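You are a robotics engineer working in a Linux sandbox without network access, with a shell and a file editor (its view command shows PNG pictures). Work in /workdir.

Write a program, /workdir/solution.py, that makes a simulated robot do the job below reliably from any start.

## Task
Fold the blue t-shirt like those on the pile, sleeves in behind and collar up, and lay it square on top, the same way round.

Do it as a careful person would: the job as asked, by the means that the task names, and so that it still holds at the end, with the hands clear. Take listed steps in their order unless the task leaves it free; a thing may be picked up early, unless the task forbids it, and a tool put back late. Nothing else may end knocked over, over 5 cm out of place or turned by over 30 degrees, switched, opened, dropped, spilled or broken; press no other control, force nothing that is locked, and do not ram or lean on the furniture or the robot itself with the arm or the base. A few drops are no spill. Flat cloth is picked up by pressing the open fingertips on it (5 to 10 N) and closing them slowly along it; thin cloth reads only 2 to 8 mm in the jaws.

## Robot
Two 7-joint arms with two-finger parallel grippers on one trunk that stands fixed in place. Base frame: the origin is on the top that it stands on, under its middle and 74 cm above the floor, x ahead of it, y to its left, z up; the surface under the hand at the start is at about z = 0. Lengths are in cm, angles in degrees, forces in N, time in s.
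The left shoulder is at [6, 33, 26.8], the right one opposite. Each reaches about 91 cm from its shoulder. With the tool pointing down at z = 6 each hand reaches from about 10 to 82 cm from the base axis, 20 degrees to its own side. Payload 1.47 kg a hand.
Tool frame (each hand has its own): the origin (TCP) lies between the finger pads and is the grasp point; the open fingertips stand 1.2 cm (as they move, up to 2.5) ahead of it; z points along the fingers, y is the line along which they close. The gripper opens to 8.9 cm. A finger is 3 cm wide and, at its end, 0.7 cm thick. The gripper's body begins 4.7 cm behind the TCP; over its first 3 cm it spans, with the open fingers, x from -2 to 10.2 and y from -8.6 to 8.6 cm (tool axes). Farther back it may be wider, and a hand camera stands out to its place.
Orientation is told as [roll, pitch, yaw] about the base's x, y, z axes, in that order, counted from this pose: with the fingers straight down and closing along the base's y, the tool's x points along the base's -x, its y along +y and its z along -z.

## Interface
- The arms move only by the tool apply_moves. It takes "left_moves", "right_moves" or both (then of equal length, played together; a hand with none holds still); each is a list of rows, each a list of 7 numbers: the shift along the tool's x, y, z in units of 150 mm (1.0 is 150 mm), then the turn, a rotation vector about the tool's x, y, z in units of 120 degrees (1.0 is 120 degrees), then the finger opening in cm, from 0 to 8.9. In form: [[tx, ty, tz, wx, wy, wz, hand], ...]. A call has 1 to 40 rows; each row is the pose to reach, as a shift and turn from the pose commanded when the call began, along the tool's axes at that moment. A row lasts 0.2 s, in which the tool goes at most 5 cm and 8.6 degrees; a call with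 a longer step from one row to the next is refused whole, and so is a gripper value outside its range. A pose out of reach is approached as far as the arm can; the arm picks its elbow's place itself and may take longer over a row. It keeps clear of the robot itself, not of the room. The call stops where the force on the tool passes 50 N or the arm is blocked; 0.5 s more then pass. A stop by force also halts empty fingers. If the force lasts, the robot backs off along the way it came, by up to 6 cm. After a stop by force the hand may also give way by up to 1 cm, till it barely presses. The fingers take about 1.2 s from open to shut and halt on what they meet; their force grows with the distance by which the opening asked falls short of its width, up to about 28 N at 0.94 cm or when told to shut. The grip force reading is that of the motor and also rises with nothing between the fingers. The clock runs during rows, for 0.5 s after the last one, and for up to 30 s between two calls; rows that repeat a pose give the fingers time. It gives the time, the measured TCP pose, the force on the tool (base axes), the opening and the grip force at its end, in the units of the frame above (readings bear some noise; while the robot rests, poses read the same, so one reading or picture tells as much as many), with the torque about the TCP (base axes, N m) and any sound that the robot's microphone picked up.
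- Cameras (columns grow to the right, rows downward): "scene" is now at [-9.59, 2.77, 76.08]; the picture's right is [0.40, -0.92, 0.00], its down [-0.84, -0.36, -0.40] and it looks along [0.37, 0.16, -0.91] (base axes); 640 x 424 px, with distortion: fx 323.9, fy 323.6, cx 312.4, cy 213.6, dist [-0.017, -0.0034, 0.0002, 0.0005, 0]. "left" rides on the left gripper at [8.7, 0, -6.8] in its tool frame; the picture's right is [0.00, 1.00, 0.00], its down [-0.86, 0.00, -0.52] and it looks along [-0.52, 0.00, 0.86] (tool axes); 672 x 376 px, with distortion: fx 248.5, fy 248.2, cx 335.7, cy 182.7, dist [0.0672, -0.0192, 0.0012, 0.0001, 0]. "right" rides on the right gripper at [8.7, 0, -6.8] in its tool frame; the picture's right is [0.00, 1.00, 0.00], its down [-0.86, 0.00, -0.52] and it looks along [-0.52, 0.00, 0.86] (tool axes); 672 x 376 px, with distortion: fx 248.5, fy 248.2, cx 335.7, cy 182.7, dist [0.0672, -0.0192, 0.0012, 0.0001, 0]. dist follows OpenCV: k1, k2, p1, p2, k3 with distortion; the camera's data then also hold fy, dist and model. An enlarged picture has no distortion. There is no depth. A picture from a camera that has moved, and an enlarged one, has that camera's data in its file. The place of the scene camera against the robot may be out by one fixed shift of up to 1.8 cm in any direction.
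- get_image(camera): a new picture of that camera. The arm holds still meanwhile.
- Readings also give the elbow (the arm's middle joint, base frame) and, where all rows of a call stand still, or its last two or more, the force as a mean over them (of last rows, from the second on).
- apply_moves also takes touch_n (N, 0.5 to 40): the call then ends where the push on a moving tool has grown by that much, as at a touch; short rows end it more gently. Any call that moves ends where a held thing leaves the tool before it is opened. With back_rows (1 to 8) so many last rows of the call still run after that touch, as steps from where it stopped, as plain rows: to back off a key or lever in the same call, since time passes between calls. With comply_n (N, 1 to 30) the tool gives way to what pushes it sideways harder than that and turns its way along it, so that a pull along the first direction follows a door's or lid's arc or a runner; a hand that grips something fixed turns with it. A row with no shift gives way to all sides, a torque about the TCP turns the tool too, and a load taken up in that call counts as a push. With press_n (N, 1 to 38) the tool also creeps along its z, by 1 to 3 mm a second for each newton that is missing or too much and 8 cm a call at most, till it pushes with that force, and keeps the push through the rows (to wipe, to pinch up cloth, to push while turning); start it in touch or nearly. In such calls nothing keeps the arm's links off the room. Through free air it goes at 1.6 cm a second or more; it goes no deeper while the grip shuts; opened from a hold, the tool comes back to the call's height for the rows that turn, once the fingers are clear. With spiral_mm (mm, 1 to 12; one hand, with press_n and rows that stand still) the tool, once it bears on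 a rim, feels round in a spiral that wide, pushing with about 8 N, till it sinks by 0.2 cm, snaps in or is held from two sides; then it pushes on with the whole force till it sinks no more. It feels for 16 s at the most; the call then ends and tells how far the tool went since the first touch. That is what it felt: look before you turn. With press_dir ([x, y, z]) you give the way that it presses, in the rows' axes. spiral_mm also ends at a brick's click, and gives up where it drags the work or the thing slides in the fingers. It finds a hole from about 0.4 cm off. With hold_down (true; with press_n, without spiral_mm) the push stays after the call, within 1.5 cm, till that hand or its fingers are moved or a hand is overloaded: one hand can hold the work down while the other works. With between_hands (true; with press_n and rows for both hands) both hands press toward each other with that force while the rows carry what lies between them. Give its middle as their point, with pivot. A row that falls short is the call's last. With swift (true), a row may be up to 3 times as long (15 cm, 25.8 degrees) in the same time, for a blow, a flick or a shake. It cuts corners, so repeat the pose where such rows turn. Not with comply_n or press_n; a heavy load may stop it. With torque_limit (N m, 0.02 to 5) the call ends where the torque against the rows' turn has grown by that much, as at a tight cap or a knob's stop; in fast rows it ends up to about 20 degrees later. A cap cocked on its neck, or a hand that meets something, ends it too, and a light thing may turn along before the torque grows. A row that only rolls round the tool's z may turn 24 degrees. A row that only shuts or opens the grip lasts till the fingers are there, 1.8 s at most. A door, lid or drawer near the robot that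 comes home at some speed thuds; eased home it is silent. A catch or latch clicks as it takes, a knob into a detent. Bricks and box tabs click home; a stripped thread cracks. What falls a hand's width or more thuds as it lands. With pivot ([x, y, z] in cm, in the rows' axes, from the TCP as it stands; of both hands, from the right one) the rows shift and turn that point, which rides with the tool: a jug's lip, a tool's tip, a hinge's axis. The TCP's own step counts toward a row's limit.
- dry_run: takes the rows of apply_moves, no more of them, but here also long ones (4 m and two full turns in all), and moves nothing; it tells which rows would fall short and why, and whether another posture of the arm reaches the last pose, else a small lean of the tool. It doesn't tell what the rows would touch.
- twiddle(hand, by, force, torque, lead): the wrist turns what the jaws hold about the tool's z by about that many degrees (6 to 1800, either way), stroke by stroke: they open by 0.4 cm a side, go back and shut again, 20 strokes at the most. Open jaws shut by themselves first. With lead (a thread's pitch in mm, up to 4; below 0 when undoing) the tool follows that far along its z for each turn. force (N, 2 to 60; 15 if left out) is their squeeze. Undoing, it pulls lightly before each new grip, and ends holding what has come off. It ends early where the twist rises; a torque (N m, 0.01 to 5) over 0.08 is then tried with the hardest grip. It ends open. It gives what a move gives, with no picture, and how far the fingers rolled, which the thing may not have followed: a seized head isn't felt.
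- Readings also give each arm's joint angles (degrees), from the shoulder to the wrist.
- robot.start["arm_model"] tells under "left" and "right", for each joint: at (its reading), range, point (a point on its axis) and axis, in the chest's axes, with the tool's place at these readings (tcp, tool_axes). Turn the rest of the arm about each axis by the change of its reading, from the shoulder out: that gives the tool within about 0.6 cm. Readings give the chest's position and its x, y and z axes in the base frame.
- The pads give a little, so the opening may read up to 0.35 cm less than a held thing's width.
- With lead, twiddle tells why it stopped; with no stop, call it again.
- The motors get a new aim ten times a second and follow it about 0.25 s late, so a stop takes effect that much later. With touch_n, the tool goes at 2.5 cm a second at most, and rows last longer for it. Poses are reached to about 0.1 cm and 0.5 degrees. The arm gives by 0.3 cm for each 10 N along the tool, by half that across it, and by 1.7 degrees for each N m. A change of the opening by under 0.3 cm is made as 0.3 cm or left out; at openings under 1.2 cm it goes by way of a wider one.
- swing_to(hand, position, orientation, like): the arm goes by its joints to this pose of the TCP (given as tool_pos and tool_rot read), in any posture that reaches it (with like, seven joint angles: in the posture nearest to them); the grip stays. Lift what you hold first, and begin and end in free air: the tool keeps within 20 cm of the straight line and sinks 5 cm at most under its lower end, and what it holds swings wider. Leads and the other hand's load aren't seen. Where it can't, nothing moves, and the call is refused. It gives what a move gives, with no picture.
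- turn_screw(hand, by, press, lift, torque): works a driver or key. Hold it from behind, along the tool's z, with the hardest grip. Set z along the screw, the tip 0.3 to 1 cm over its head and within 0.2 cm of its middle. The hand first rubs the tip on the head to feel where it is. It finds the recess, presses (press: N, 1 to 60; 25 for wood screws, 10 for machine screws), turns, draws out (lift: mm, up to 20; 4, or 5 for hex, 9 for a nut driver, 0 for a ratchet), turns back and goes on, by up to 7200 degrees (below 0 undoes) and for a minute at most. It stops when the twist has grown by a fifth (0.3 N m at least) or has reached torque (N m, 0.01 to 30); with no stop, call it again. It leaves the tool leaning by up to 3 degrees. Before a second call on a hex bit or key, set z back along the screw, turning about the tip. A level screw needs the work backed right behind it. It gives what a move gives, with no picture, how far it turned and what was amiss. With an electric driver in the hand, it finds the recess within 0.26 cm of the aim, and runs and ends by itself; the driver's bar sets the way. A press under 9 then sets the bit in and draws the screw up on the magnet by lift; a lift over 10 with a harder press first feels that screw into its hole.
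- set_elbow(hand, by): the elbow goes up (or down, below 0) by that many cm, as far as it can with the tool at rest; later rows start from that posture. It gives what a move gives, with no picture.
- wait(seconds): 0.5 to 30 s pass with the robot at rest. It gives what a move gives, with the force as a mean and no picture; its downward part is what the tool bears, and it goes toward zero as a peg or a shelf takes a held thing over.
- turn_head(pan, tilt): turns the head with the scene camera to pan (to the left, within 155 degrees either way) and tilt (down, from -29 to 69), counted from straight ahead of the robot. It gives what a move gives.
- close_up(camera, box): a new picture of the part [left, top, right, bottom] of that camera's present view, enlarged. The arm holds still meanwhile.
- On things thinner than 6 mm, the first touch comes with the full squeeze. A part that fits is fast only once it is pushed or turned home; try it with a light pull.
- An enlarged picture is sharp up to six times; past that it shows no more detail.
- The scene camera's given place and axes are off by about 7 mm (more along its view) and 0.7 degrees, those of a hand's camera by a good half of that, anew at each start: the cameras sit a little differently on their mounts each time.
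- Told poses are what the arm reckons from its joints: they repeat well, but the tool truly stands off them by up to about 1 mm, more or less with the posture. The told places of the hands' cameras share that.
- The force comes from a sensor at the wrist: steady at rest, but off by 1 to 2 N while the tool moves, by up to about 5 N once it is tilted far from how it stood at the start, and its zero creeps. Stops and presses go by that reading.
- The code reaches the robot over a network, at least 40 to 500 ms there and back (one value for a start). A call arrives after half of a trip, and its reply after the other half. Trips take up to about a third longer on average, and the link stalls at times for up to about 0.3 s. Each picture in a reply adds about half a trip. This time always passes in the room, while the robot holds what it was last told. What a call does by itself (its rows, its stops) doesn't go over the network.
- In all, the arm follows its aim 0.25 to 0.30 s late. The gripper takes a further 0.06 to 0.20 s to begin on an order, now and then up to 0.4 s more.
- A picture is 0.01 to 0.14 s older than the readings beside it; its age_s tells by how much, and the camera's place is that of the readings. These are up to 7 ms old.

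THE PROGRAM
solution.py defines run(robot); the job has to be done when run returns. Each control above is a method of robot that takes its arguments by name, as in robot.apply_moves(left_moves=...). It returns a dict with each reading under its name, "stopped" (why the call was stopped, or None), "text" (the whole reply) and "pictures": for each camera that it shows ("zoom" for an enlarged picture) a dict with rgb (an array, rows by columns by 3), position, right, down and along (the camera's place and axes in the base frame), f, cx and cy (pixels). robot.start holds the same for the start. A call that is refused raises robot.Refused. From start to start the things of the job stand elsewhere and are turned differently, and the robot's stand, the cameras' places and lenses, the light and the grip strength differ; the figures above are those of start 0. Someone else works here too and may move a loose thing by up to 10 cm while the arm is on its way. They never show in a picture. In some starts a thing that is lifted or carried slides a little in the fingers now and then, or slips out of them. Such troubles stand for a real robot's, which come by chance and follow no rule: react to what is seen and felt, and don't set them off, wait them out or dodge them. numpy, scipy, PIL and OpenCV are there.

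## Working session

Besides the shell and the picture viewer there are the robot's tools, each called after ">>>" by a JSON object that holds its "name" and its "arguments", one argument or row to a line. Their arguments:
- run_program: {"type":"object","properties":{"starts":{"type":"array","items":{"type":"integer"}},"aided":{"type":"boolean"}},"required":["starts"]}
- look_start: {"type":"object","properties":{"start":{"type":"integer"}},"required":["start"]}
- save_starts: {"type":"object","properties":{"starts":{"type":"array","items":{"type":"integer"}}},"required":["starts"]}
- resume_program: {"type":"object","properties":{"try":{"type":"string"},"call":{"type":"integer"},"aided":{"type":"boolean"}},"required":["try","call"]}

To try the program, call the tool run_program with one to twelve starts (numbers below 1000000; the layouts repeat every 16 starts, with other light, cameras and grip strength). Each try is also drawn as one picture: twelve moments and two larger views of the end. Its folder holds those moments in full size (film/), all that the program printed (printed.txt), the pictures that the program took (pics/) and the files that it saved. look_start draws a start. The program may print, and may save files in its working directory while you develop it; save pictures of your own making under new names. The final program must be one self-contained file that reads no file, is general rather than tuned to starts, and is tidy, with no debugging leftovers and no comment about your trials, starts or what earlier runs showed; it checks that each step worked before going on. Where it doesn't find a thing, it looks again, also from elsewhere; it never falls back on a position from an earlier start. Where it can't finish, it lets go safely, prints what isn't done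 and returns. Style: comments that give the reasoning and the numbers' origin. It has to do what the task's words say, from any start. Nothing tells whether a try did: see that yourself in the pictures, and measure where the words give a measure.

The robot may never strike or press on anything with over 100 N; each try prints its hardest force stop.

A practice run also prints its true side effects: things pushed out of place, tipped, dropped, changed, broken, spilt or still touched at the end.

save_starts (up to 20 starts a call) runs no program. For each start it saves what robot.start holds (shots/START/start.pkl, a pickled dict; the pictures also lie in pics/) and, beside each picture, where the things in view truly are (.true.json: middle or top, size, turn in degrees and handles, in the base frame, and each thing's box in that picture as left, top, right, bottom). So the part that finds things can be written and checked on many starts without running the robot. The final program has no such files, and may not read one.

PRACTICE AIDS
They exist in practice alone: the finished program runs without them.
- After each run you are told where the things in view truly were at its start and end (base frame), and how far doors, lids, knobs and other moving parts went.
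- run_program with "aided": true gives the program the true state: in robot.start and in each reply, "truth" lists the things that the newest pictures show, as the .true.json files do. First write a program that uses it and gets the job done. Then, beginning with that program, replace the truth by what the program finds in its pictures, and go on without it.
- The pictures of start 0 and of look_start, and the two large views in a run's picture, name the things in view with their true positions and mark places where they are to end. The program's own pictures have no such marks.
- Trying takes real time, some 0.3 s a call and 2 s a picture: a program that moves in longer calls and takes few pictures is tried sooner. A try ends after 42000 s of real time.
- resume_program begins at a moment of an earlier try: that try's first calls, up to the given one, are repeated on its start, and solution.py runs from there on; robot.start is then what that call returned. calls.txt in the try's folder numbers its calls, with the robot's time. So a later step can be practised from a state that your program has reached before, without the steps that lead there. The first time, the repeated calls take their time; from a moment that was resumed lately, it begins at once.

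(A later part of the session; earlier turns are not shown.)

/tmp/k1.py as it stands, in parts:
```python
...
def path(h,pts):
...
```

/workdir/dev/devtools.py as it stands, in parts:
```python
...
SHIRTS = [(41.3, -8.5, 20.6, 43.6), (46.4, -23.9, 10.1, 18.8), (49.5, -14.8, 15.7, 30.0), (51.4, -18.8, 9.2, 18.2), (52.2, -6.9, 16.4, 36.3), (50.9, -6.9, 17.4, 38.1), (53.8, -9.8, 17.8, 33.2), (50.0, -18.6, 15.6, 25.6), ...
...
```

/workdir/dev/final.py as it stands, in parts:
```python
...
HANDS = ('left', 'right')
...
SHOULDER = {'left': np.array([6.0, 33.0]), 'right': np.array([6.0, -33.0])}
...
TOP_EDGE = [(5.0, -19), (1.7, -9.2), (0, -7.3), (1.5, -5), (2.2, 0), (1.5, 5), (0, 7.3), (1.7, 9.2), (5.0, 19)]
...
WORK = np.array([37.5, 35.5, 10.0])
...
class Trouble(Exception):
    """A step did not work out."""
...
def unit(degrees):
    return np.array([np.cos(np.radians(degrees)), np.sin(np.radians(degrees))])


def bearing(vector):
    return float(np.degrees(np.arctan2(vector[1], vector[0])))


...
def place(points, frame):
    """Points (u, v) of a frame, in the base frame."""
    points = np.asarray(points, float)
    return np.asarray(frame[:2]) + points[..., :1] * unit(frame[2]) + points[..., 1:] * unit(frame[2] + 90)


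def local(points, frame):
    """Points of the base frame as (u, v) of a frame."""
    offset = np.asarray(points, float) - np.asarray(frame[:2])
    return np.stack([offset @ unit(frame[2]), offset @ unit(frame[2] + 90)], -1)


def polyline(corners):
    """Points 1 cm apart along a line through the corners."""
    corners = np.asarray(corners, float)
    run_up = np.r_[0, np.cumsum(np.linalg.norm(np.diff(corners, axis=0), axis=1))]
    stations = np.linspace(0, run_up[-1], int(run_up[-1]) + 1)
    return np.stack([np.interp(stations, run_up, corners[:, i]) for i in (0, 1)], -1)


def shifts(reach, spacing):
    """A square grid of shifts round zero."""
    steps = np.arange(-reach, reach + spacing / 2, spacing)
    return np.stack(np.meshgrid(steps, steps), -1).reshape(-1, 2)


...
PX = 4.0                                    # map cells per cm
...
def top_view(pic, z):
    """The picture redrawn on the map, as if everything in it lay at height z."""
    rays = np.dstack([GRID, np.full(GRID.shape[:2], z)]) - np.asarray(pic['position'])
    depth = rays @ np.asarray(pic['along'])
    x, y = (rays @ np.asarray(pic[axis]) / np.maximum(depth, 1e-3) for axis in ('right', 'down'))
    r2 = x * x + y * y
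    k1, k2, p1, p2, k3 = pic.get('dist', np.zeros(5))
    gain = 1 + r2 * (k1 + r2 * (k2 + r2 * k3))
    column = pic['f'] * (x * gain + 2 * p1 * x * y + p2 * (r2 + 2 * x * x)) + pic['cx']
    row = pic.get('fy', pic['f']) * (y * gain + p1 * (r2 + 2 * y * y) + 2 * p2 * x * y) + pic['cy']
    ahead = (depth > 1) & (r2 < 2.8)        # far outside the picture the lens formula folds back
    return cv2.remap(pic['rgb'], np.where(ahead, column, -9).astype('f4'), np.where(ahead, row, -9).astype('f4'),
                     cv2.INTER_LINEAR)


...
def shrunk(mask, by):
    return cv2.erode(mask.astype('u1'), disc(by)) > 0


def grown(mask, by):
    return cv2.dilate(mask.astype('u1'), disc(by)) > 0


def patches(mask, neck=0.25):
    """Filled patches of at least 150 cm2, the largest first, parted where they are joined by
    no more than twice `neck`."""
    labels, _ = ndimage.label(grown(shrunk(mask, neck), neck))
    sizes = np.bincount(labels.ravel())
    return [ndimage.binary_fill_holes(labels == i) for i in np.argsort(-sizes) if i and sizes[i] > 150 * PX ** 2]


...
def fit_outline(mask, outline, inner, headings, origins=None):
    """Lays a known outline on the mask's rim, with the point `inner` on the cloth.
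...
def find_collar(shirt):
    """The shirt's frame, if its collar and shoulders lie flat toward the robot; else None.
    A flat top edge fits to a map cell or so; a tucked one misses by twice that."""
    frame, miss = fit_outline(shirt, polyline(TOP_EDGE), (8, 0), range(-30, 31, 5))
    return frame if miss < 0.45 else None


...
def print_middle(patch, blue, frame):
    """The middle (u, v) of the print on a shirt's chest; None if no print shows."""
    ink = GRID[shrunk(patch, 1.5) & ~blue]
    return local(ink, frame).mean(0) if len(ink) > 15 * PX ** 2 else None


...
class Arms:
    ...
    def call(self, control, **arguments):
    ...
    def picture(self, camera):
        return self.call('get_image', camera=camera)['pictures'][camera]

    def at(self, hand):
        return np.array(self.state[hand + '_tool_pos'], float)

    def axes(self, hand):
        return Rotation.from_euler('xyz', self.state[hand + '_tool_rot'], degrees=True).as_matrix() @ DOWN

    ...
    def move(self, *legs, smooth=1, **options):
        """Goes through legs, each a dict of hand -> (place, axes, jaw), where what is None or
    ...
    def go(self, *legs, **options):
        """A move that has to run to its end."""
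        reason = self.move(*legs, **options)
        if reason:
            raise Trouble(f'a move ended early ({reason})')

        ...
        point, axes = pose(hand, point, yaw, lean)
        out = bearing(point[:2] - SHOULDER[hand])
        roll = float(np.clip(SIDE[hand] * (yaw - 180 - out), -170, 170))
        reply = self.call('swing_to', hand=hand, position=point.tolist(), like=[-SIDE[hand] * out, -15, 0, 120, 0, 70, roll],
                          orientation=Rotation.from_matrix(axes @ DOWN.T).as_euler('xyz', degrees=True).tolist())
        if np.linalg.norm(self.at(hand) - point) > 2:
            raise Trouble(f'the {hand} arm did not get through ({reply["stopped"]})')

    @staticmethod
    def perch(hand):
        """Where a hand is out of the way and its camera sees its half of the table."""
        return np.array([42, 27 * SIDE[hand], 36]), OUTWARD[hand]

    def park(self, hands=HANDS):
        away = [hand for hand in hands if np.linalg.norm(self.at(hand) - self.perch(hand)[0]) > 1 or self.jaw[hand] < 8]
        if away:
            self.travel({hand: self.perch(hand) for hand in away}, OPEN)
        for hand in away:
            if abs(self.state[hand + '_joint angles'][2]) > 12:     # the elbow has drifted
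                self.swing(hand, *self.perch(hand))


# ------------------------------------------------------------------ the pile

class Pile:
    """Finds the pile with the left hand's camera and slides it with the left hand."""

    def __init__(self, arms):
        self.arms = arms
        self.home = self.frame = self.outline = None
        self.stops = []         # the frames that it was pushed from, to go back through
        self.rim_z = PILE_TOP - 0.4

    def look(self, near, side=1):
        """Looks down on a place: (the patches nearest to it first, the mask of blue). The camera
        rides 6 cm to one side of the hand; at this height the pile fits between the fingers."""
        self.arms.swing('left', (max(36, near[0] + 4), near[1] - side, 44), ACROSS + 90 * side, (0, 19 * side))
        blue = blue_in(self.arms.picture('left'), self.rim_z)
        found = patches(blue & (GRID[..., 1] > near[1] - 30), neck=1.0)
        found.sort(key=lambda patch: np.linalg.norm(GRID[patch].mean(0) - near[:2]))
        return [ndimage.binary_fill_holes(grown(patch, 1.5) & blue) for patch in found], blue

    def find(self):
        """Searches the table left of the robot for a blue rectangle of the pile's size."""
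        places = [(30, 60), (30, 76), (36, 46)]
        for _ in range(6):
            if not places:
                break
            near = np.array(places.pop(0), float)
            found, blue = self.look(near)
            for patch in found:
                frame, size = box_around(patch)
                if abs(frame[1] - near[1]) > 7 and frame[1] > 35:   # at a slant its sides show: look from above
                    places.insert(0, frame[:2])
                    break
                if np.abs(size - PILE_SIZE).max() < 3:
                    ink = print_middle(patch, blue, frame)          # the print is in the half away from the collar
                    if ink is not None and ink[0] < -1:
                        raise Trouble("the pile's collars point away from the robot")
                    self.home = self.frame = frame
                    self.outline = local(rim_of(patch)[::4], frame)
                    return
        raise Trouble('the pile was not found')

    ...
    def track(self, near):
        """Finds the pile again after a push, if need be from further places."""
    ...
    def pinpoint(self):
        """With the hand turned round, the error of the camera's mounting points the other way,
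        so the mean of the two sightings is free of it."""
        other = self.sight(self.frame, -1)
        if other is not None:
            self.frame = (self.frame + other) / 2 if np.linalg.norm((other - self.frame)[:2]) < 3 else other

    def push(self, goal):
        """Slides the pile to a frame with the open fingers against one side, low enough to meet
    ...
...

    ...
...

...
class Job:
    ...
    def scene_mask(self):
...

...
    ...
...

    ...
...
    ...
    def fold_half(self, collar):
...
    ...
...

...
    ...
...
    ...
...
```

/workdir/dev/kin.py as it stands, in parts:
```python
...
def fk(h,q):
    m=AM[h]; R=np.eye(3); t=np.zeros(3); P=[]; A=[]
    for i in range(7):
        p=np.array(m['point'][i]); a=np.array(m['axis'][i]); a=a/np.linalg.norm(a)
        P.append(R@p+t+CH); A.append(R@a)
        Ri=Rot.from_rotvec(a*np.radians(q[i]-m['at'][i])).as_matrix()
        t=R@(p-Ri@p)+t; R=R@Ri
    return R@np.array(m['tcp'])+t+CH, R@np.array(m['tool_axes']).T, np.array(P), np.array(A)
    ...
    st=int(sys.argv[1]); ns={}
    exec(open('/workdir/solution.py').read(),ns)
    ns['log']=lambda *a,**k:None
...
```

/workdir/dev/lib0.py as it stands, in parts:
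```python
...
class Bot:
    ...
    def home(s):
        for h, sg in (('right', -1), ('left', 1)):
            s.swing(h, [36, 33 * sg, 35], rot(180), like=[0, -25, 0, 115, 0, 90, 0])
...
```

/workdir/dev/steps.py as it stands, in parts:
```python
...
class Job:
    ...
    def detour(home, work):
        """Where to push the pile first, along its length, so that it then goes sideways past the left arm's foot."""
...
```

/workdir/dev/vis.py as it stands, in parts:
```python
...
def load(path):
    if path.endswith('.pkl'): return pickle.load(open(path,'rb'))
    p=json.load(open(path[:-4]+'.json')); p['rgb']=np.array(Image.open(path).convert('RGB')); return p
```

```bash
        spot[axis] = -inward[axis] * (PILE_HALF[axis] + 1.5)        # 1.5 is half a finger's width

        def hand(frame, gap, z):
            point = place(spot - inward * gap, frame)
            yaw = max(frame[2] + ACROSS - 90 * axis, bearing(point - SHOULDER['left']) + 14)    # the wrist's stop
            return (*point, z), yaw, place(inward * 2.0, (0, 0, frame[2]))

        path = [start + part * (goal - start) for part in np.linspace(0, 1, 5)]
        # Upright fingers come no nearer than 26.7 to the arm's own foot.
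        while axis == 0 and spot[1] < 9 and min(np.linalg.norm(hand(f, 1, 0)[0][:2] - SHOULDER['left']) for f in path) < 26.7:
            spot[1] += 0.5
        arms.swing('left', *hand(start, 3.5, 17))
        arms.go({'left': (*pose('left', *hand(start, 3.5, 10)), OPEN)})
        if arms.move({'left': pose('left', *hand(start, 3.5, 1.9))}, touch_n=8.0):
            end = start         # the fingers came down on the pile: it is not where it was
        else:
            arms.move(*[{'left': {**pose_leg}['pose'], 'step': 2.0} for pose_leg in
                        ({'pose': pose('left', *hand(frame, 0, 1.9))} for frame in path)])
            end = goal
            arms.move({'left': (arms.at('left') - [*place(inward * 2.5, (0, 0, goal[2])), 0],)})
        arms.go({'left': pose('left', (*arms.at('left')[:2], 17), arms.yaw('left'))})
        self.track(end)

    def at_hand(self):
        """Whether it lies where both arms can lay the shirt on it."""
        return self.frame is not None and bool(np.all(np.abs(self.frame - WORK - (0, 0.5, 2)) < (3.0, 2.5, 7)))

    def turning_place(self):
        """The frame, along the pile's own length, from which one sideways push gets it to WORK.
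        That push has to keep it 8.5 from the middle of the left arm's foot, and slant by no more
        than 18 degrees, or the fingers slide off."""
        near_corner = polyline([(-20, 7), (-20, -8), (-17.5, -14.5), (0, -14.5)])

        def cost(ahead):
            via = self.frame + np.r_[ahead * unit(self.frame[2]), 0]
            course = bearing(WORK[:2] - via[:2]) + 90
            slant = max(abs(course - via[2]), abs(course - WORK[2]))
            room = min(np.linalg.norm(place(near_corner, via + part * (WORK - via)) - SHOULDER['left'], axis=1).min()
                       for part in np.linspace(0, 1, 20))
            extra_push = 20 + abs(via[0] - WORK[0] + 2) if ahead else 0
            return 10 * max(0, slant - 18) + 100 * max(0, 8.5 - room) + extra_push
        ahead = min([0, *range(4, 27), *range(-4, -13, -1)], key=cost)
        return self.frame + np.r_[ahead * unit(self.frame[2]), 0] if ahead else None

    def fetch(self):
        if self.home is None:
            self.find()
        else:
            self.track(self.frame)
        for _ in range(6):
            if self.at_hand():
                self.pinpoint()
                return
            if self.frame[1] < WORK[1] + 9:     # beside the arm's foot it can only be pushed out again
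                self.push(self.frame + (0, 18, 0))
                continue
            via = self.turning_place()
            self.stops = [self.home] if np.linalg.norm((self.frame - self.home)[:2]) < 3 else [self.frame, self.home]
            self.push(WORK if via is None else via)
        raise Trouble('the pile could not be brought within reach')

    def put_back(self):
        """Pushes it back the way it came, and on while it is more than 2.5 cm short."""
        if self.frame is None:
            return
        for stop in self.stops:
            if np.linalg.norm((stop - self.frame)[:2]) > 2.5:
                self.push(stop)
        self.stops = []
        for _ in range(2):
            short = local(self.home[:2], self.frame) * (-1, 1)      # toward the robot, to the left
            if short.max() < 2.5:
                break
            self.push(np.r_[place(np.where(short == short.max(), short, 0) * (-1, 1), self.frame), self.home[2]])

    def is_home(self):
        return self.frame is None or (np.linalg.norm((self.frame - self.home)[:2]) < 4 and abs(self.frame[2] - self.home[2]) < 15)

    def inspect_packet(self):
        """Looks at the shirt just laid on the pile, and takes the new outline to follow the pile by.
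        Gives what is amiss with it, or None."""
        self.rim_z = PILE_TOP + 1.5
        found, blue = self.look(self.frame)
        if not found:
            return 'it does not show on the pile'
        self.outline = local(rim_of(found[0])[::4], self.frame)
        overhang = (np.abs(self.outline) - PILE_HALF).max()
        if overhang > 2.0:      # the 1.5 allowed and the camera's error
            return f'it sticks out over the pile by {overhang:.1f} cm'
        ink = print_middle(found[0], blue, self.frame)
        if ink is None or np.abs(ink - (2.0, 0)).max() > 3.0:       # where it is on the pile's shirts
            return 'its chest does not lie in the middle of the pile'
        return None


# ------------------------------------------------------------------ the shirt

class Job:
    def __init__(self, robot):
        self.arms = Arms(robot)
        self.pile = Pile(self.arms)
        self.scene = []             # the blue patches in the head camera at the last survey
        self.half_folds = 0
        self.hem_margin = 1.2       # how far beyond the hem the near pinch of the side folds goes
        self.laid = False

    def scene_mask(self):
        return blue_in(self.arms.picture('scene'), 0.5)

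    def survey(self):
        """The shirt's mask, from both hand cameras; they are placed better than the head's."""
        arms = self.arms
        beside_pile = local(GRID, self.pile.frame)[..., 1] < -16.5 if self.pile.at_hand() else GRID[..., 1] < 43
        arms.park()
        self.scene = patches(self.scene_mask())
        for shift in ((0, 0, 0), (-6, 0, 10), (6, 0, 10)):
            if any(shift):
                arms.travel({hand: (arms.perch(hand)[0] + shift, OUTWARD[hand]) for hand in HANDS})
            left, right = (blue_in(arms.picture(hand), 0.7) for hand in HANDS)
            found = patches(np.where(GRID[..., 1] > 0, left, right) & beside_pile)
            if found and found[0].sum() > 600 * PX ** 2:    # even folded it covers 1000 cm2
                return found[0]
        raise Trouble('the shirt was not found')

    def seen_from_head(self, point):
        """The patch at a point in the head camera's picture of the last survey."""
        if not self.scene:
            raise Trouble('the head camera does not see the shirt')
        return min(self.scene, key=lambda patch: np.linalg.norm(GRID[patch] - point, axis=1).min())

    def check_unmoved(self, point, name):
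        if shift_of(self.seen_from_head(point), self.scene_mask()) > 2.1:
            raise Trouble(f'the {name} has been moved')

    def check_grip(self):
        for hand in HANDS:
            if not self.arms.holds(hand):
                raise Trouble(f'the {hand} hand holds no cloth')

    def pinch(self, spots, yaws, opening, force):
        """Presses the open fingertips on the cloth and closes them along it. A hand leans only
        about the line along which it closes, so that both fingertips touch."""
        arms, above, touching = self.arms, {}, {}
        for hand in HANDS:
            lean, free = easy_lean(hand, (*spots[hand], 3.0)), unit(yaws[hand])
            gain = 1.2 if lean @ (spots[hand] - SHOULDER[hand]) > 0 else 0.7
            touching[hand] = pose(hand, (*spots[hand], 4.4), yaws[hand], free * np.clip(gain * lean @ free, -32, 32))
            above[hand] = (touching[hand][0] + (0, 0, 6), touching[hand][1], opening)
        arms.go(above)
        self.check_unmoved((spots['left'] + spots['right']) / 2, 'shirt')
        arms.go(touching)       # 2 cm over the table; the press creeps the rest of the way
        arms.move({'left': (), 'right': (), 'rows': 6}, press_n=force)
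        arms.move({hand: (None, None, 0.0) for hand in HANDS}, press_n=force)
        self.check_grip()

    def let_go(self, opening):
        """Opens only a little, so as not to spread the cloth, and draws out along the fingers."""
        arms = self.arms
        arms.move({hand: (None, None, opening) for hand in HANDS})
        arms.go({hand: (arms.at(hand) - 8.5 * arms.axes(hand)[:, 2],) for hand in HANDS})

    def shake_out(self, shirt):
        """Hangs the shirt from its two far corners and lays it down away from the robot. What
        hangs lowest, the shoulders, falls open and comes to lie flat on the near side."""
        arms = self.arms
        inner = GRID[shrunk(shirt, 2.6)]        # both fingertips have to land on cloth
        spots = {hand: inner[np.argmax(inner @ unit(42 * SIDE[hand]))] for hand in HANDS}
        half = np.linalg.norm(spots['left'] - spots['right']) / 2
        if half < 10:
            raise Trouble('the shirt lies too narrow for two hands')

        def both(x, z, **more):
            return {**{hand: pose(hand, (x, half * SIDE[hand], z), OUTWARD[hand]) for hand in HANDS}, **more}
        self.pinch(spots, OUTWARD, 5.0, 7.0)
        arms.go(both(46, 25), both(41, 52), both(29, 54, rows=4), both(29, 54, rows=3), both(54, 27), both(51, 5), smooth=6)
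        self.check_grip()
        self.let_go(4.0)

    def fold_half(self, collar):
        """Hangs the shirt from the shoulders, lays the lower half down away from the robot and
        brings the chest back over it."""
        arms = self.arms
        self.half_folds += 1
        # The head camera will have to find the hem. The collar shows how far off it sees things.
        seen, miss = fit_outline(self.seen_from_head(place((8, 0), collar)), polyline(TOP_EDGE), (8, 0), [collar[2]],
                                 collar[:2] + shifts(4, 0.5))
        head_error = seen[:2] - collar[:2] if miss < 0.6 else np.zeros(2)
        grip_u, grip_v = 8.0, 20.0              # just inside the shoulder seams
        self.pinch({hand: place((grip_u, grip_v * SIDE[hand]), collar) for hand in HANDS},
                   {hand: ACROSS + collar[2] for hand in HANDS}, 4.5, 7.0)

        def both(x, z, y=SHIRT_Y, lean=None, **more):   # 0.6 of slack a side spares the grips
            return {**{hand: held(hand, (x, y + (grip_v - 0.6) * SIDE[hand], z), ACROSS, lean) for hand in HANDS}, **more}
        # 59 cm hang from the pinches and sag by 4, so at 67 the hem swings free. It hangs 3 cm
        # beyond the leaning fingers and has to be still before it touches down.
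        arms.go(both(38, 18, -2), both(43, 46, -7), both(40, 66), both(20.5, 67, step=2.5), smooth=6)
        arms.call('wait', seconds=2.5)
        self.check_grip()
        # Going out as fast as down lays the cloth without dragging it, till half of it is down.
        arms.go(both(20.5, 64, step=2.0), both(23.5, 59.5, step=2.5), both(55.5, 30, step=4.0), smooth=3)
        self.check_grip()
        lying = patches(self.scene_mask() & (GRID[..., 1] < SHIRT_Y + 25))
        if not lying:
            raise Trouble('the hem was not found')
        hem_x = strip(lying[0], (head_error[0], SHIRT_Y + head_error[1], 0), -FOLD).min()
        end = np.clip(hem_x - HEM_U, *NECK_X) + grip_u - 0.5
        # Back with slack, so as not to pull the fold along. The collar hangs on the near side
        # of the pinches: fingers that point that way and go 0.5 too far lay it out flat.
        leading = (-25, 0)
        arms.go(both(42.5, 15), both(end - 0.5, 3.3, lean=leading), both(end, 1.3, lean=leading, rows=3), smooth=3)
        self.check_grip()
        self.let_go(4.0)

    def is_half_folded(self, shirt, collar):
        """Whether it has the pile's length all across and lies where the side folds can start.
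        After two tries the whole 2.5 cm that are allowed will do."""
        if not self.half_folds or abs(collar[2]) > 8 or abs(collar[1] - SHIRT_Y) > 3.5 or not 15 < collar[0] < 23:
            return False
        lengths = np.array([strip(shirt, collar, v).max() for v in (-FOLD, 0, FOLD)])
        return bool(np.abs(lengths - 36.0).max() < (1.8 if self.half_folds < 3 else 2.8))

    def fold_sides(self, shirt, collar):
        """Lifts the half-folded shirt along its right fold line, so that the right side and sleeve
        fall behind it. Going left over the pile lays the left side and sleeve down; coming back
        lays the chest over them and the right side under itself."""
        arms, pile = self.arms, self.pile.frame
        length = strip(shirt, collar, -FOLD).max()
        # The near pinch has to catch the hem under the chest too, or the lower half falls away.
        # Beyond u = 9 the collar would droop from it.
        grip_u = {'right': np.clip(2 * length - SHIRT_LENGTH + self.hem_margin, 7.0, 9.0), 'left': length - FAR_INSET}
        spots = {hand: place((grip_u[hand], -FOLD), collar) for hand in HANDS}
        arms.travel({'right': ((*spots['right'] + (2, -8), 16), ACROSS), 'left': ((*spots['left'] + (0, 8), 18), ACROSS)})
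        self.pinch(spots, {hand: ACROSS + collar[2] for hand in HANDS}, 5.0, 8.0)
        if arms.width('right') < 0.5 and self.hem_margin < 2:       # two plies read 0.4, four 0.6
            self.hem_margin += 1.5
            raise Trouble('the near pinch missed the hem')
        self.check_unmoved(pile[:2], 'pile')
        # The stretch goes to the far end, so everything is laid that much nearer.
        along = {'right': grip_u['right'] - length / 2 - 0.6, 'left': grip_u['left'] - length / 2 - 0.6 + TAUT}

        def both(frame, v, z, right_lean, left_lean=None, skew=0.0):
            """The right arm reaches the pile only with its fingers pointing to the left."""
            return {hand: held(hand, (*place((along[hand], v + skew * SIDE[hand] / 2), frame), z), ACROSS + frame[2],
                               None if lean is None else lean * unit(frame[2] + 90))
                    for hand, lean in (('right', right_lean), ('left', left_lean))}

        start = np.r_[place((length / 2, -FOLD), collar), collar[2]]

        def on_the_way(part, y):
            return start[0] + part * (pile[0] - start[0]), y, start[2] + part * (pile[2] - start[2])

        high, low = PILE_TOP + CARRY_HEIGHT, PILE_TOP + TURN_HEIGHT
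        carry = [both(on_the_way(0.1, start[1] + 11), 0, 14, None), both(on_the_way(0.4, start[1] + 23), 0, 30, 25),
                 both(on_the_way(0.8, 10), 0, high, 55), both(pile, -9, high + 1, 70),
                 both(pile, TURN_V - SLANT, high, 70, -10, SKEW)]
        sink = [both(pile, TURN_V, low, 62, -10, SKEW), both(pile, TURN_V, low - 0.5, 62, -10, SKEW)]
        if PAUSE:
            arms.go(*carry, smooth=5)
            arms.call('wait', seconds=PAUSE)
            arms.go(*[{**leg, 'step': 2.5} for leg in sink], smooth=3)
        else:
            arms.go(*carry, *sink, smooth=5)
        self.check_grip()
        # Back with 2 cm of slack, so as not to drag the flap. The right fold bulges 1.5 beyond the
        # fingertips, and a little more at the shoulder, where the sleeve is under it.
        arms.go(both(pile, 2.0, PILE_TOP + 13.5, 48, 12, SKEW / 2), both(pile, -12.3, PILE_TOP + 1.7, 35, 35, -0.5), smooth=3)
        self.laid = True
        self.let_go(3.0)
        arms.park(['left'])     # the left arm first: it is in the right one's way
        arms.park()

    def free_hands(self):
        """After a step that broke off: lays down what the hands hold, in the middle of the table
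        and from no height, and lifts them."""
        arms = self.arms
        holding = [hand for hand in HANDS if arms.holds(hand)]
        if not self.laid and any(arms.at(hand)[2] > 12 for hand in holding):
            middle = (arms.at('left') + arms.at('right')) / 2
            for goal, options in (((38, -5, max(middle[2], 30)), {}), ((44, -5, 16), {}), ((44, -5, 7), {'touch_n': 6.0})):
                arms.move({hand: pose(hand, arms.at(hand) - (arms.at('left') + arms.at('right')) / 2 + goal, arms.yaw(hand))
                           for hand in HANDS}, **options)
        if holding:
            arms.move({hand: (None, None, 4.0) for hand in holding})
        for hand in HANDS:
            if arms.at(hand)[2] < 16:
                arms.move({hand: ((*arms.at(hand)[:2], 17),)})

    def next_step(self):
        """Looks, and does what is due."""
        shirt = self.survey()
        # The crumpled shirt is shaken out even if its collar shows: the rest may be tucked under.
        collar = find_collar(shirt) if self.shaken else None
        if collar is None:
            if self.pile.stops:     # the shirt needs the whole table
                self.pile.put_back()
            else:
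                self.shake_out(shirt)
                self.shaken = True
        elif not self.is_half_folded(shirt, collar):
            self.fold_half(collar)
        elif not self.pile_checked:
            self.pile.fetch()
            self.pile_checked = True
        else:
            self.pile_checked = False
            self.fold_sides(shirt, collar)

    def work(self):
        """Gives what is not done."""
        arms, undone = self.arms, []
        self.shaken = self.pile_checked = False

        def attempt(step):
            try:
                step()
                return True
            except Trouble as trouble:
                print(f'Trouble: {trouble}.')
            try:
                self.free_hands()
            except Trouble as trouble:
                print(f'Trouble while letting go: {trouble}.')
            return False

        def get_ready():
            arms.call('turn_head', pan=0, tilt=52)      # the shirt's and the pile's places are both in view
            for hand in HANDS[::-1]:
                arms.swing(hand, *arms.perch(hand))

        def inspect():
            fault = self.pile.inspect_packet()
            if fault:
                undone.append(f'the shirt is not folded neatly: {fault}')

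        attempt(get_ready) or attempt(get_ready)
        for _ in range(14):         # four steps do the job; the rest are for second tries
            attempt(self.next_step)
            if self.laid:
                attempt(inspect) or attempt(inspect) or undone.append('the folded shirt could not be checked')
                break
        else:
            undone.append('the shirt is not folded and not on the pile')
        attempt(self.pile.put_back) or attempt(self.pile.put_back)
        if not self.pile.is_home():
            undone.append('the pile is not back in its place')
        attempt(arms.park)
        return undone


def run(robot):
    undone = Job(robot).work()
    print('Not done: ' + '; '.join(undone) + '.' if undone else 'The shirt lies folded on the pile.')
E
python3 - <<'E'
s=open('/workdir/dev/final.py').read()
old=s[s.index("            arms.move(*[{'left': {**pose_leg}"):s.index("            end = goal\n")]
s=s.replace(old,"            arms.move(*[{'left': pose('left', *hand(frame, 0, 1.9)), 'step': 2.0} for frame in path])\n")
open('/workdir/dev/final.py','w').write(s)
E
grep -n "step=2.0\|step=4.6" dev/steps.py dev/core.py
```

```text
dev/steps.py:100:        self.go(*[{'left': pose('left', *at(f, 0, 1.9))} for f in path], step=2.0)
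dev/steps.py:176:        self.go(H(top, 64, step=2.0), H(top + lead + 1.5, 59.5, step=2.5), H(far, rev, step=4.0), smooth=3)
dev/core.py:107:    def move(self, *legs, step=4.6, smooth=1, **options):
```

```bash
cd /workdir && grep -h "^home" runs/022_start*/log.txt | cut -c1-45 | tr '\n' ';'; python3 - <<'E'
s=open('/workdir/dev/final.py').read()
def rep(a,b,cnt=1):
    global s
    assert s.count(a)>=1,a
    s=s.replace(a,b)
rep('''        self.home = self.frame = self.outline = None
        self.stops = []         # the frames that it was pushed from, to go back through
''','''        self.home = self.frame = self.outline = self.ink = None
        self.away = False
''')
rep('''                    ink = print_middle(patch, blue, frame)          # the print is in the half away from the collar
                    if ink is not None and ink[0] < -1:
''','''                    self.ink = print_middle(patch, blue, frame)     # it lies in the half away from the collar
                    if self.ink is not None and self.ink[0] < -1:
''')
a=s.index("    def turning_place(self):"); b=s.index("    def is_home(self):")
s=s[:a]+'''    @staticmethod
    def turning_place(frame):
        """Where to push it first, along its own length, so that one sideways push then gets it to
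        WORK; None if it can go straight. The sideways push has to keep it 8.5 from the middle of
        the left arm's foot, and may slant by 18 degrees before the fingers slide off."""
        near_corner = polyline([(-20, 7), (-20, -8), (-17.5, -14.5), (0, -14.5)])

        def moved(ahead):
            return frame + np.r_[ahead * unit(frame[2]), 0]

        def cost(ahead):
            via = moved(ahead)
            course = bearing(WORK[:2] - via[:2]) + 90
            slant = max(abs(course - via[2]), abs(course - WORK[2]))
            room = min(np.linalg.norm(place(near_corner, via + part * (WORK - via)) - SHOULDER['left'], axis=1).min()
                       for part in np.linspace(0, 1, 20))
            extra_push = 20 + abs(via[0] - WORK[0] + 2) if ahead else 0
            return 10 * max(0, slant - 18) + 100 * max(0, 8.5 - room) + extra_push

        best = min([0, *range(4, 27), *range(-4, -13, -1)], key=cost)
        return moved(best) if best else None

    def fetch(self):
        if self.home is None:
            self.find()
        else:
            self.track(self.frame)
        for _ in range(6):
            if self.at_hand():
                self.pinpoint()
                return
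            self.away = True
            if self.frame[1] < WORK[1] + 9:     # beside the arm's foot it can only be pushed out again
                self.push(self.frame + (0, 18, 0))
            else:
                via = self.turning_place(self.frame)
                self.push(WORK if via is None else via)
        raise Trouble('the pile could not be brought within reach')

    def put_back(self):
        """Pushes it back the way it came, and on while it is more than 2.5 cm short."""
        if not self.away:
            return
        for stop in (self.turning_place(self.home), self.home):
            if stop is not None and not self.is_home() and np.linalg.norm((stop - self.frame)[:2]) > 2.5:
                self.push(stop)
        for _ in range(2):
            way = local(self.home[:2], self.frame)
            if max(-way[0], way[1]) < 2.5:
                break
            self.push(np.r_[place(way * ((1, 0) if -way[0] > way[1] else (0, 1)), self.frame), self.home[2]])
        self.away = False

'''+s[b:]
rep("return self.frame is None or (np.linalg.norm((self.frame - self.home)[:2]) < 4 and abs(self.frame[2] - self.home[2]) < 15)",
    "return self.frame is None or (np.linalg.norm((self.frame - self.home)[:2]) < 3.6 and abs(self.frame[2] - self.home[2]) < 15)")
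rep("        if ink is None or np.abs(ink - (2.0, 0)).max() > 3.0:       # where it is on the pile's shirts\n            return 'its chest does not lie in the middle of the pile'",
    "        if self.ink is not None and (ink is None or np.abs(ink - self.ink).max() > 3.0):\n            return 'its print does not lie over that of the shirt below'")
rep("        self.laid = False\n","        self.shaken = self.pile_fetched = self.laid = False\n")
rep("        self.shaken = self.pile_checked = False\n","")
rep("self.scene = patches(self.scene_mask())\n","self.scene = patches(self.scene_mask(), neck=1.0)\n")
rep('''        arms.move({hand: (None, None, opening) for hand in HANDS})
        arms.go({hand: (arms.at(hand) - 8.5 * arms.axes(hand)[:, 2],) for hand in HANDS})
''','''        arms.go({hand: (None, None, opening) for hand in HANDS},
                {hand: (arms.at(hand) - 8.5 * arms.axes(hand)[:, 2],) for hand in HANDS})
''')
a=s.index("    def next_step(self):"); b=s.index("    def work(self):")
s=s[:a]+'''    def next_step(self):
        """Looks, and does what is due."""
        just_fetched, self.pile_fetched = self.pile_fetched, False
        shirt = self.survey()
        # The crumpled shirt is shaken out even if its collar shows: the rest may be tucked under.
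        collar = find_collar(shirt) if self.shaken else None
        if collar is None and self.pile.away:       # shaking out needs the whole table
            self.pile.put_back()
        elif collar is None:
            self.shake_out(shirt)
            self.shaken = True
        elif not self.is_half_folded(shirt, collar):
            self.fold_half(collar)
        elif not just_fetched:
            self.pile.fetch()
            self.pile_fetched = True
        else:
            self.fold_sides(shirt, collar)

'''+s[b:]
# the head's collar fit wants the unrounded outline
rep("fit_outline(self.seen_from_head(place((8, 0), collar)), polyline(TOP_EDGE), (8, 0), [collar[2]],\n                                 collar[:2] + shifts(4, 0.5))",
    "fit_outline(self.seen_from_head(place((8, 0), collar)), polyline(TOP_EDGE), (8, 0),\n                                 [collar[2]], collar[:2] + shifts(4, 0.5))")
rep('''    """Filled patches of at least 150 cm2, the largest first, parted where they are joined by
    no more than twice `neck`."""
    labels, _ = ndimage.label(grown(shrunk(mask, neck), neck))
    sizes = np.bincount(labels.ravel())
    return [ndimage.binary_fill_holes(labels == i) for i in np.argsort(-sizes) if i and sizes[i] > 150 * PX ** 2]
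''','''    """Filled patches of at least 150 cm2, the largest first, parted where they are joined by
    no more than twice `neck`."""
    labels, _ = ndimage.label(shrunk(mask, neck))
    cores = [labels == i for i, size in enumerate(np.bincount(labels.ravel())) if i and size > 150 * PX ** 2]
    return sorted((ndimage.binary_fill_holes(grown(core, 2.5 * neck) & mask) for core in cores), key=np.sum, reverse=True)
''')
rep("        return [ndimage.binary_fill_holes(grown(patch, 1.5) & blue) for patch in found], blue\n","        return found, blue\n")
open('/workdir/dev/final.py','w').write(s)
E
cat > dev/shim.py <<'E'


# ---- dev shim
import sys, time, builtins
T0 = time.time(); JOB = None
def note(*a): builtins.print(*a, file=open('log.txt', 'a'))
def things(): return JOB.arms.state.get('truth') or []
def truth(): return next((t for t in things() if t['name'] == 'blue t-shirt'), None)
def piles(): return [(t['centre'][:2], t['yaw']) for t in things() if 'folded' in t['name'] and 'centre' in t]
def log(tag=''):
    L = JOB.arms.state; t = truth()
    s = ' | '.join('%s F%s w%.2f e%s' % (np.round(L[h + '_tool_pos']).astype(int).tolist(), L[h + '_wrist_force'], L[h + '_width'], np.round(L[h + '_elbow']).astype(int).tolist()) for h in HANDS)
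    note(tag, 't=%.0f/%.0f' % (L['time'], time.time() - T0), s, *([t[k] for k in ('own_corners', 'neck', 'top_z') if k in t] if t else []))
def fmt(r):
    if isinstance(r, tuple): return ' '.join(fmt(x) for x in r)
    if isinstance(r, np.ndarray) and r.size > 8: return ''
    return str(np.round(r, 2)) if isinstance(r, (np.ndarray, float)) else str(r)
def spy(owner, name, after):
    f = owner[name] if isinstance(owner, dict) else getattr(owner, name)
    def g(*a, **k):
        r = f(*a, **k); after(sys._getframe(1).f_code.co_name, r, *a); return r
    owner.__setitem__(name, g) if isinstance(owner, dict) else setattr(owner, name, g)
G = globals()
spy(G, 'fit_outline', lambda c, r, *a: note('fit', c, fmt(r)))
spy(G, 'shift_of', lambda c, r, *a: note('shift', fmt(r)))
spy(G, 'print_middle', lambda c, r, *a: note('ink', c, fmt(r)))
spy(G, 'strip', lambda c, r, m, f, v: note('strip', c, fmt(np.array(f, float)), v, '%.1f %.1f' % (r.min(), r.max())))
spy(Job, 'check_grip', lambda c, r, *a: log('grip:' + c))
spy(Job, 'let_go', lambda c, r, *a: log('laid:' + c))
spy(Arms, 'play', lambda c, r, *a: r and log('stop: ' + r[:60]))
spy(Pile, 'find', lambda c, r, p: note('home', fmt(p.frame), piles()))
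spy(Pile, 'push', lambda c, r, p, g: note('push', fmt(g), 'got', fmt(p.frame), piles()))
spy(Pile, 'pinpoint', lambda c, r, p: note('pin', fmt(p.frame), piles()))
def placed(c, r, p):
    log('placed'); note('placed', p.frame.round(1), piles(), r); p.arms.call('close_up', camera='left', box=[130, 0, 540, 300])
spy(Pile, 'inspect_packet', placed)
def print(*a):
    note('PRINT', *a); builtins.print(*[str(x)[:150] for x in a])
def run(robot):
    global JOB
    JOB = Job(robot); t = truth()
    if t:
        n = int(np.linalg.norm(np.array(SHIRTS) - (t['own_corners'][0][:2] + t['own_corners'][2][:2]), axis=1).argmin())
        G.update(VARIANTS.get(n, {})); note('variant', VARIANTS.get(n, {}))
    undone = JOB.work(); log('end')
    if undone: print('Not done:', undone)
E
grep "^SHIRTS" dev/devtools.py >> dev/shim.py
cat > dev/variants.py <<'E'
VARIANTS = {0: {}, 1: {}, 2: {}, 3: {'TAUT': 0.3}, 4: {'TAUT': 1.6}, 5: {'FAR_INSET': 4.2},
            6: {'PAUSE': 1.5, 'SLANT': 9}, 7: {'PAUSE': 1.5, 'SLANT': 9}, 8: {'PAUSE': 1.5, 'SLANT': 9, 'FAR_INSET': 4.2},
            9: {'PAUSE': 1.5, 'SLANT': 11}, 10: {'PAUSE': 1.5, 'SLANT': 11, 'TAUT': 0.3}, 11: {'PAUSE': 1.5, 'SLANT': 7}}
E
cat > dev/mkf.sh <<'E'
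cd /workdir; if [ -n "$1" ]; then cat dev/final.py dev/shim.py dev/variants.py $2 > solution.py; else cp dev/final.py solution.py; fi
E
cat > dev/replay.py <<'E'
"""replay.py LAYOUT RUNDIR [v]: the mock arms, with pictures from a real run chosen by the stage"""
import sys, glob, json, numpy as np; sys.path.insert(0,'/workdir/dev')
from kin import *; from vis import load
ns={}; exec(open('/workdir/solution.py').read(),ns); st=int(sys.argv[1]); d=sys.argv[2]
P=[(f,load(f)) for f in sorted(glob.glob(d+'/pics/*.png')) if 'zoom' not in f and '/000_' not in f]
class M(Mock):
    stage=0; pile=None
    def get_image(s,camera):
        r=s.rep(); c=sys._getframe(3).f_code.co_name; c2=sys._getframe(4).f_code.co_name
        if camera=='scene': L=[p for f,p in P if 'scene' in f]; pic=L[1] if c2=='fold_half' else L[0]
        elif c=='look':
            L=[p for f,p in P if 'left' in f and p['position'][2]>50 and p['position'][0]<48]; a=fk('left',s.q['left'])[0]
            if J.laid: L=L[len(L)//2+ (len(L)%2):]
            pic=min(L,key=lambda p:round(np.linalg.norm(np.array(p['position'][:2])-a[:2]-[0,6])/3))
        else:
            L=[p for f,p in P if camera in f and abs(p['position'][2]-42.8)<1]; pic=L[min(2,J.shaken+J.half_folds)]
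        r['pictures']={camera:pic}; return r
m=M(st,None,verbose=len(sys.argv)>3); J=ns['JOB']=ns['Job'](m); ns['Job'].check_unmoved=lambda *a:None
r0=m.rep
def rep():
    r=r0()
    for h in('left','right'): r[h+'_width']=max(m.w[h],0.6)
    return r
m.rep=rep
print(J.work(), 'sim %.0f'%m.t)
E
sh dev/mkf.sh dev; rm -f log.txt; time python3 dev/replay.py 1 runs/022_start33; cut -c1-110 log.txt; rm -f log.txt
```

```text
home [ 26.7  75.1 -16. ] 35.6 28.3 [([26.3, 7;home [19.8 57.2 -7.9] 34.2 27.2 [([18.9, 57.6;home [37.1 55.9 -4.3] 34.8 27.5 [([37.1, 55.6;home [37.7 62.4  3.2] 34.9 27.5 [([38.4, 62.0;home [ 29.8  58.3 -15.1] 34.8 27.7 [([29.6, 5;home [22.9 58.9 17.9] 34.9 27.5 [([22.3, 58.4;home [35.2 57.5  5. ] 35.1 27.7 [([35.2, 56.5;home [28.3 57.2  1.8] 34.4 27.1 [([27.6, 56.9;home [ 28.2  75.  -15. ] 34.7 27.5 [([27.4, 7;home [33.3 61.3 10.1] 35.3 27.8 [([32.7, 61.2;home [37.3 53.3  7.9] 34.7 27.4 [([36.8, 53.2;home [27.7 70.5 22.3] 35.1 27.8 [([27.2, 70.3;[] sim 164
grip:pinch t=14/0 [42, 15, 4] F[0, 0, 0] w0.60 e[14, 29, 55] | [46, -27, 4] F[0, 0, 0] w0.60 e[15, -32, 55]
grip:shake_out t=22/0 [51, 21, 5] F[0, 0, 0] w0.60 e[19, 30, 54] | [51, -21, 5] F[0, 0, 0] w0.60 e[19, -30, 54
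laid:shake_out t=23/0 [51, 21, 14] F[0, 0, 0] w4.00 e[14, 31, 55] | [51, -21, 14] F[0, 0, 0] w4.00 e[14, -31, 
fit find_collar [29.03  1.46 -1.78] 0.18
fit fold_half [29.31  0.97 -1.98] 0.2
grip:pinch t=31/1 [38, 21, 4] F[0, 0, 0] w0.60 e[10, 32, 56] | [36, -19, 4] F[0, 0, 0] w0.60 e[10, -32, 56]
grip:fold_half t=37/1 [20, 11, 69] F[0, 0, 0] w0.60 e[0, 36, 56] | [20, -29, 69] F[0, 0, 0] w0.60 e[-4, -37, 5
grip:fold_half t=41/1 [56, 10, 32] F[0, 0, 0] w0.60 e[17, 28, 54] | [56, -28, 32] F[0, 0, 0] w0.60 e[13, -32, 
strip fold_half [ 0.28 -9.49  0.  ] -14.3 24.0 71.5
grip:fold_half t=45/1 [26, 10, 3] F[0, 0, 0] w0.60 e[13, 28, 55] | [26, -28, 3] F[0, 0, 0] w0.60 e[8, -33, 56]
laid:fold_half t=46/1 [30, 10, 11] F[0, 0, 0] w4.00 e[10, 30, 56] | [30, -28, 11] F[0, 0, 0] w4.00 e[5, -34, 5
fit find_collar [17.58 -8.44 -2.62] 0.14
strip is_half_folded [17.58 -8.44 -2.62] -14.3 3.5 34.9
strip is_half_folded [17.58 -8.44 -2.62] 0 2.1 35.8
strip is_half_folded [17.58 -8.44 -2.62] 14.3 3.3 34.8
ink find [ 3.39 -0.21]
home [19.86 57.17 -7.77] []
fit sight [36.8  55.03 -6.  ] 0.17
push [35.71 55.01 -7.77] got [36.8  55.03 -6.  ] []
fit sight [38.3  35.22 14.33] 0.17
push [37.5 35.5 10. ] got [38.3  35.22 14.33] []
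fit sight [38.3  35.22 14.33] 0.17
pin [38.3  35.22 14.33] []
fit find_collar [17.58 -8.44 -2.62] 0.14
strip is_half_folded [17.58 -8.44 -2.62] -14.3 3.5 34.9
strip is_half_folded [17.58 -8.44 -2.62] 0 2.1 35.8
strip is_half_folded [17.58 -8.44 -2.62] 14.3 3.3 34.8
strip fold_sides [17.58 -8.44 -2.62] -14.3 3.5 34.9
grip:pinch t=103/2 [49, -24, 4] F[0, 0, 0] w0.60 e[23, 11, 38] | [24, -23, 4] F[0, 0, 0] w0.60 e[0, -35, 56]
grip:fold_sides t=110/2 [48, 56, 34] F[0, 0, 0] w0.60 e[12, 36, 56] | [24, 45, 33] F[0, 0, 0] w0.60 e[12, -12,
laid:fold_sides t=114/2 [57, 21, 15] F[0, 0, 0] w3.00 e[25, 25, 48] | [32, 15, 15] F[0, 0, 0] w3.00 e[11, -24,
ink inspect_packet [2.8  0.63]
placed t=128/2 [42, 34, 44] F[0, 0, 0] w8.90 e[2, 32, 56] | [42, -27, 36] F[0, 0, 0] w8.90 e[0, -34, 56]
placed [38.3 35.2 14.3] [] None
fit sight [35.8  54.48 -6.05] 0.14
push [35.71 55.01 -7.77] got [35.8  54.48 -6.05] []
fit sight [20.78 56.45 -5.09] 0.15
push [19.86 57.17 -7.77] got [20.78 56.45 -5.09] []
real	0m2.833s
user	0m2.671s
sys	0m0.214s
```

```bash
cd /workdir && python3 - <<'E'
import numpy as np
ns={}; exec(open('dev/final.py').read(),ns)
o={}; exec(open('dev/core.py').read()+open('dev/see.py').read()+open('dev/steps.py').read(),o)
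P=eval(open('dev/devtools.py').read().split('PILES = ')[1].split('\n')[0])
for p in P:
    f=np.array(p,float)+[0.5,0,-90]; a=ns['Pile'].turning_place(f); b=o['Job'].detour(f,ns['WORK'])
    nx=None if a is None else ns['Pile'].turning_place(a+[0.8,0.3,2.5])
    print(p,None if a is None else a.round(1),None if b is None else b.round(1),'then',nx)
E
```

```text
(26.3, 74.7, 74) [ 36.4  71.9 -16. ] [ 36.4  71.9 -16. ] then None
(18.9, 57.6, 82) [35.2 55.4 -8. ] [35.2 55.4 -8. ] then None
(23, 59.2, 85) [35.5 58.2 -5. ] [35.5 58.2 -5. ] then None
(37.1, 55.6, 85) None None then None
(31.3, 64.1, 95) None None then None
(31.6, 62.3, 85) None None then None
(38.4, 62, 94) None None then None
(29.6, 58.9, 74) [ 36.8  57.  -16. ] [ 36.8  57.  -16. ] then None
(22.3, 58.4, 108) [35.2 62.4 18. ] [35.2 62.4 18. ] then None
(35.2, 56.5, 95) None None then None
(27.6, 56.9, 92) [35.1 57.1  2. ] [35.1 57.1  2. ] then None
(27.4, 75, 75) [ 35.6  72.9 -15. ] [ 35.6  72.9 -15. ] then None
(32.7, 61.2, 100) None None then None
(36.8, 53.2, 97) None None then None
(27.2, 70.3, 112) None None then None
(36.6, 67.6, 80) None None then None
```

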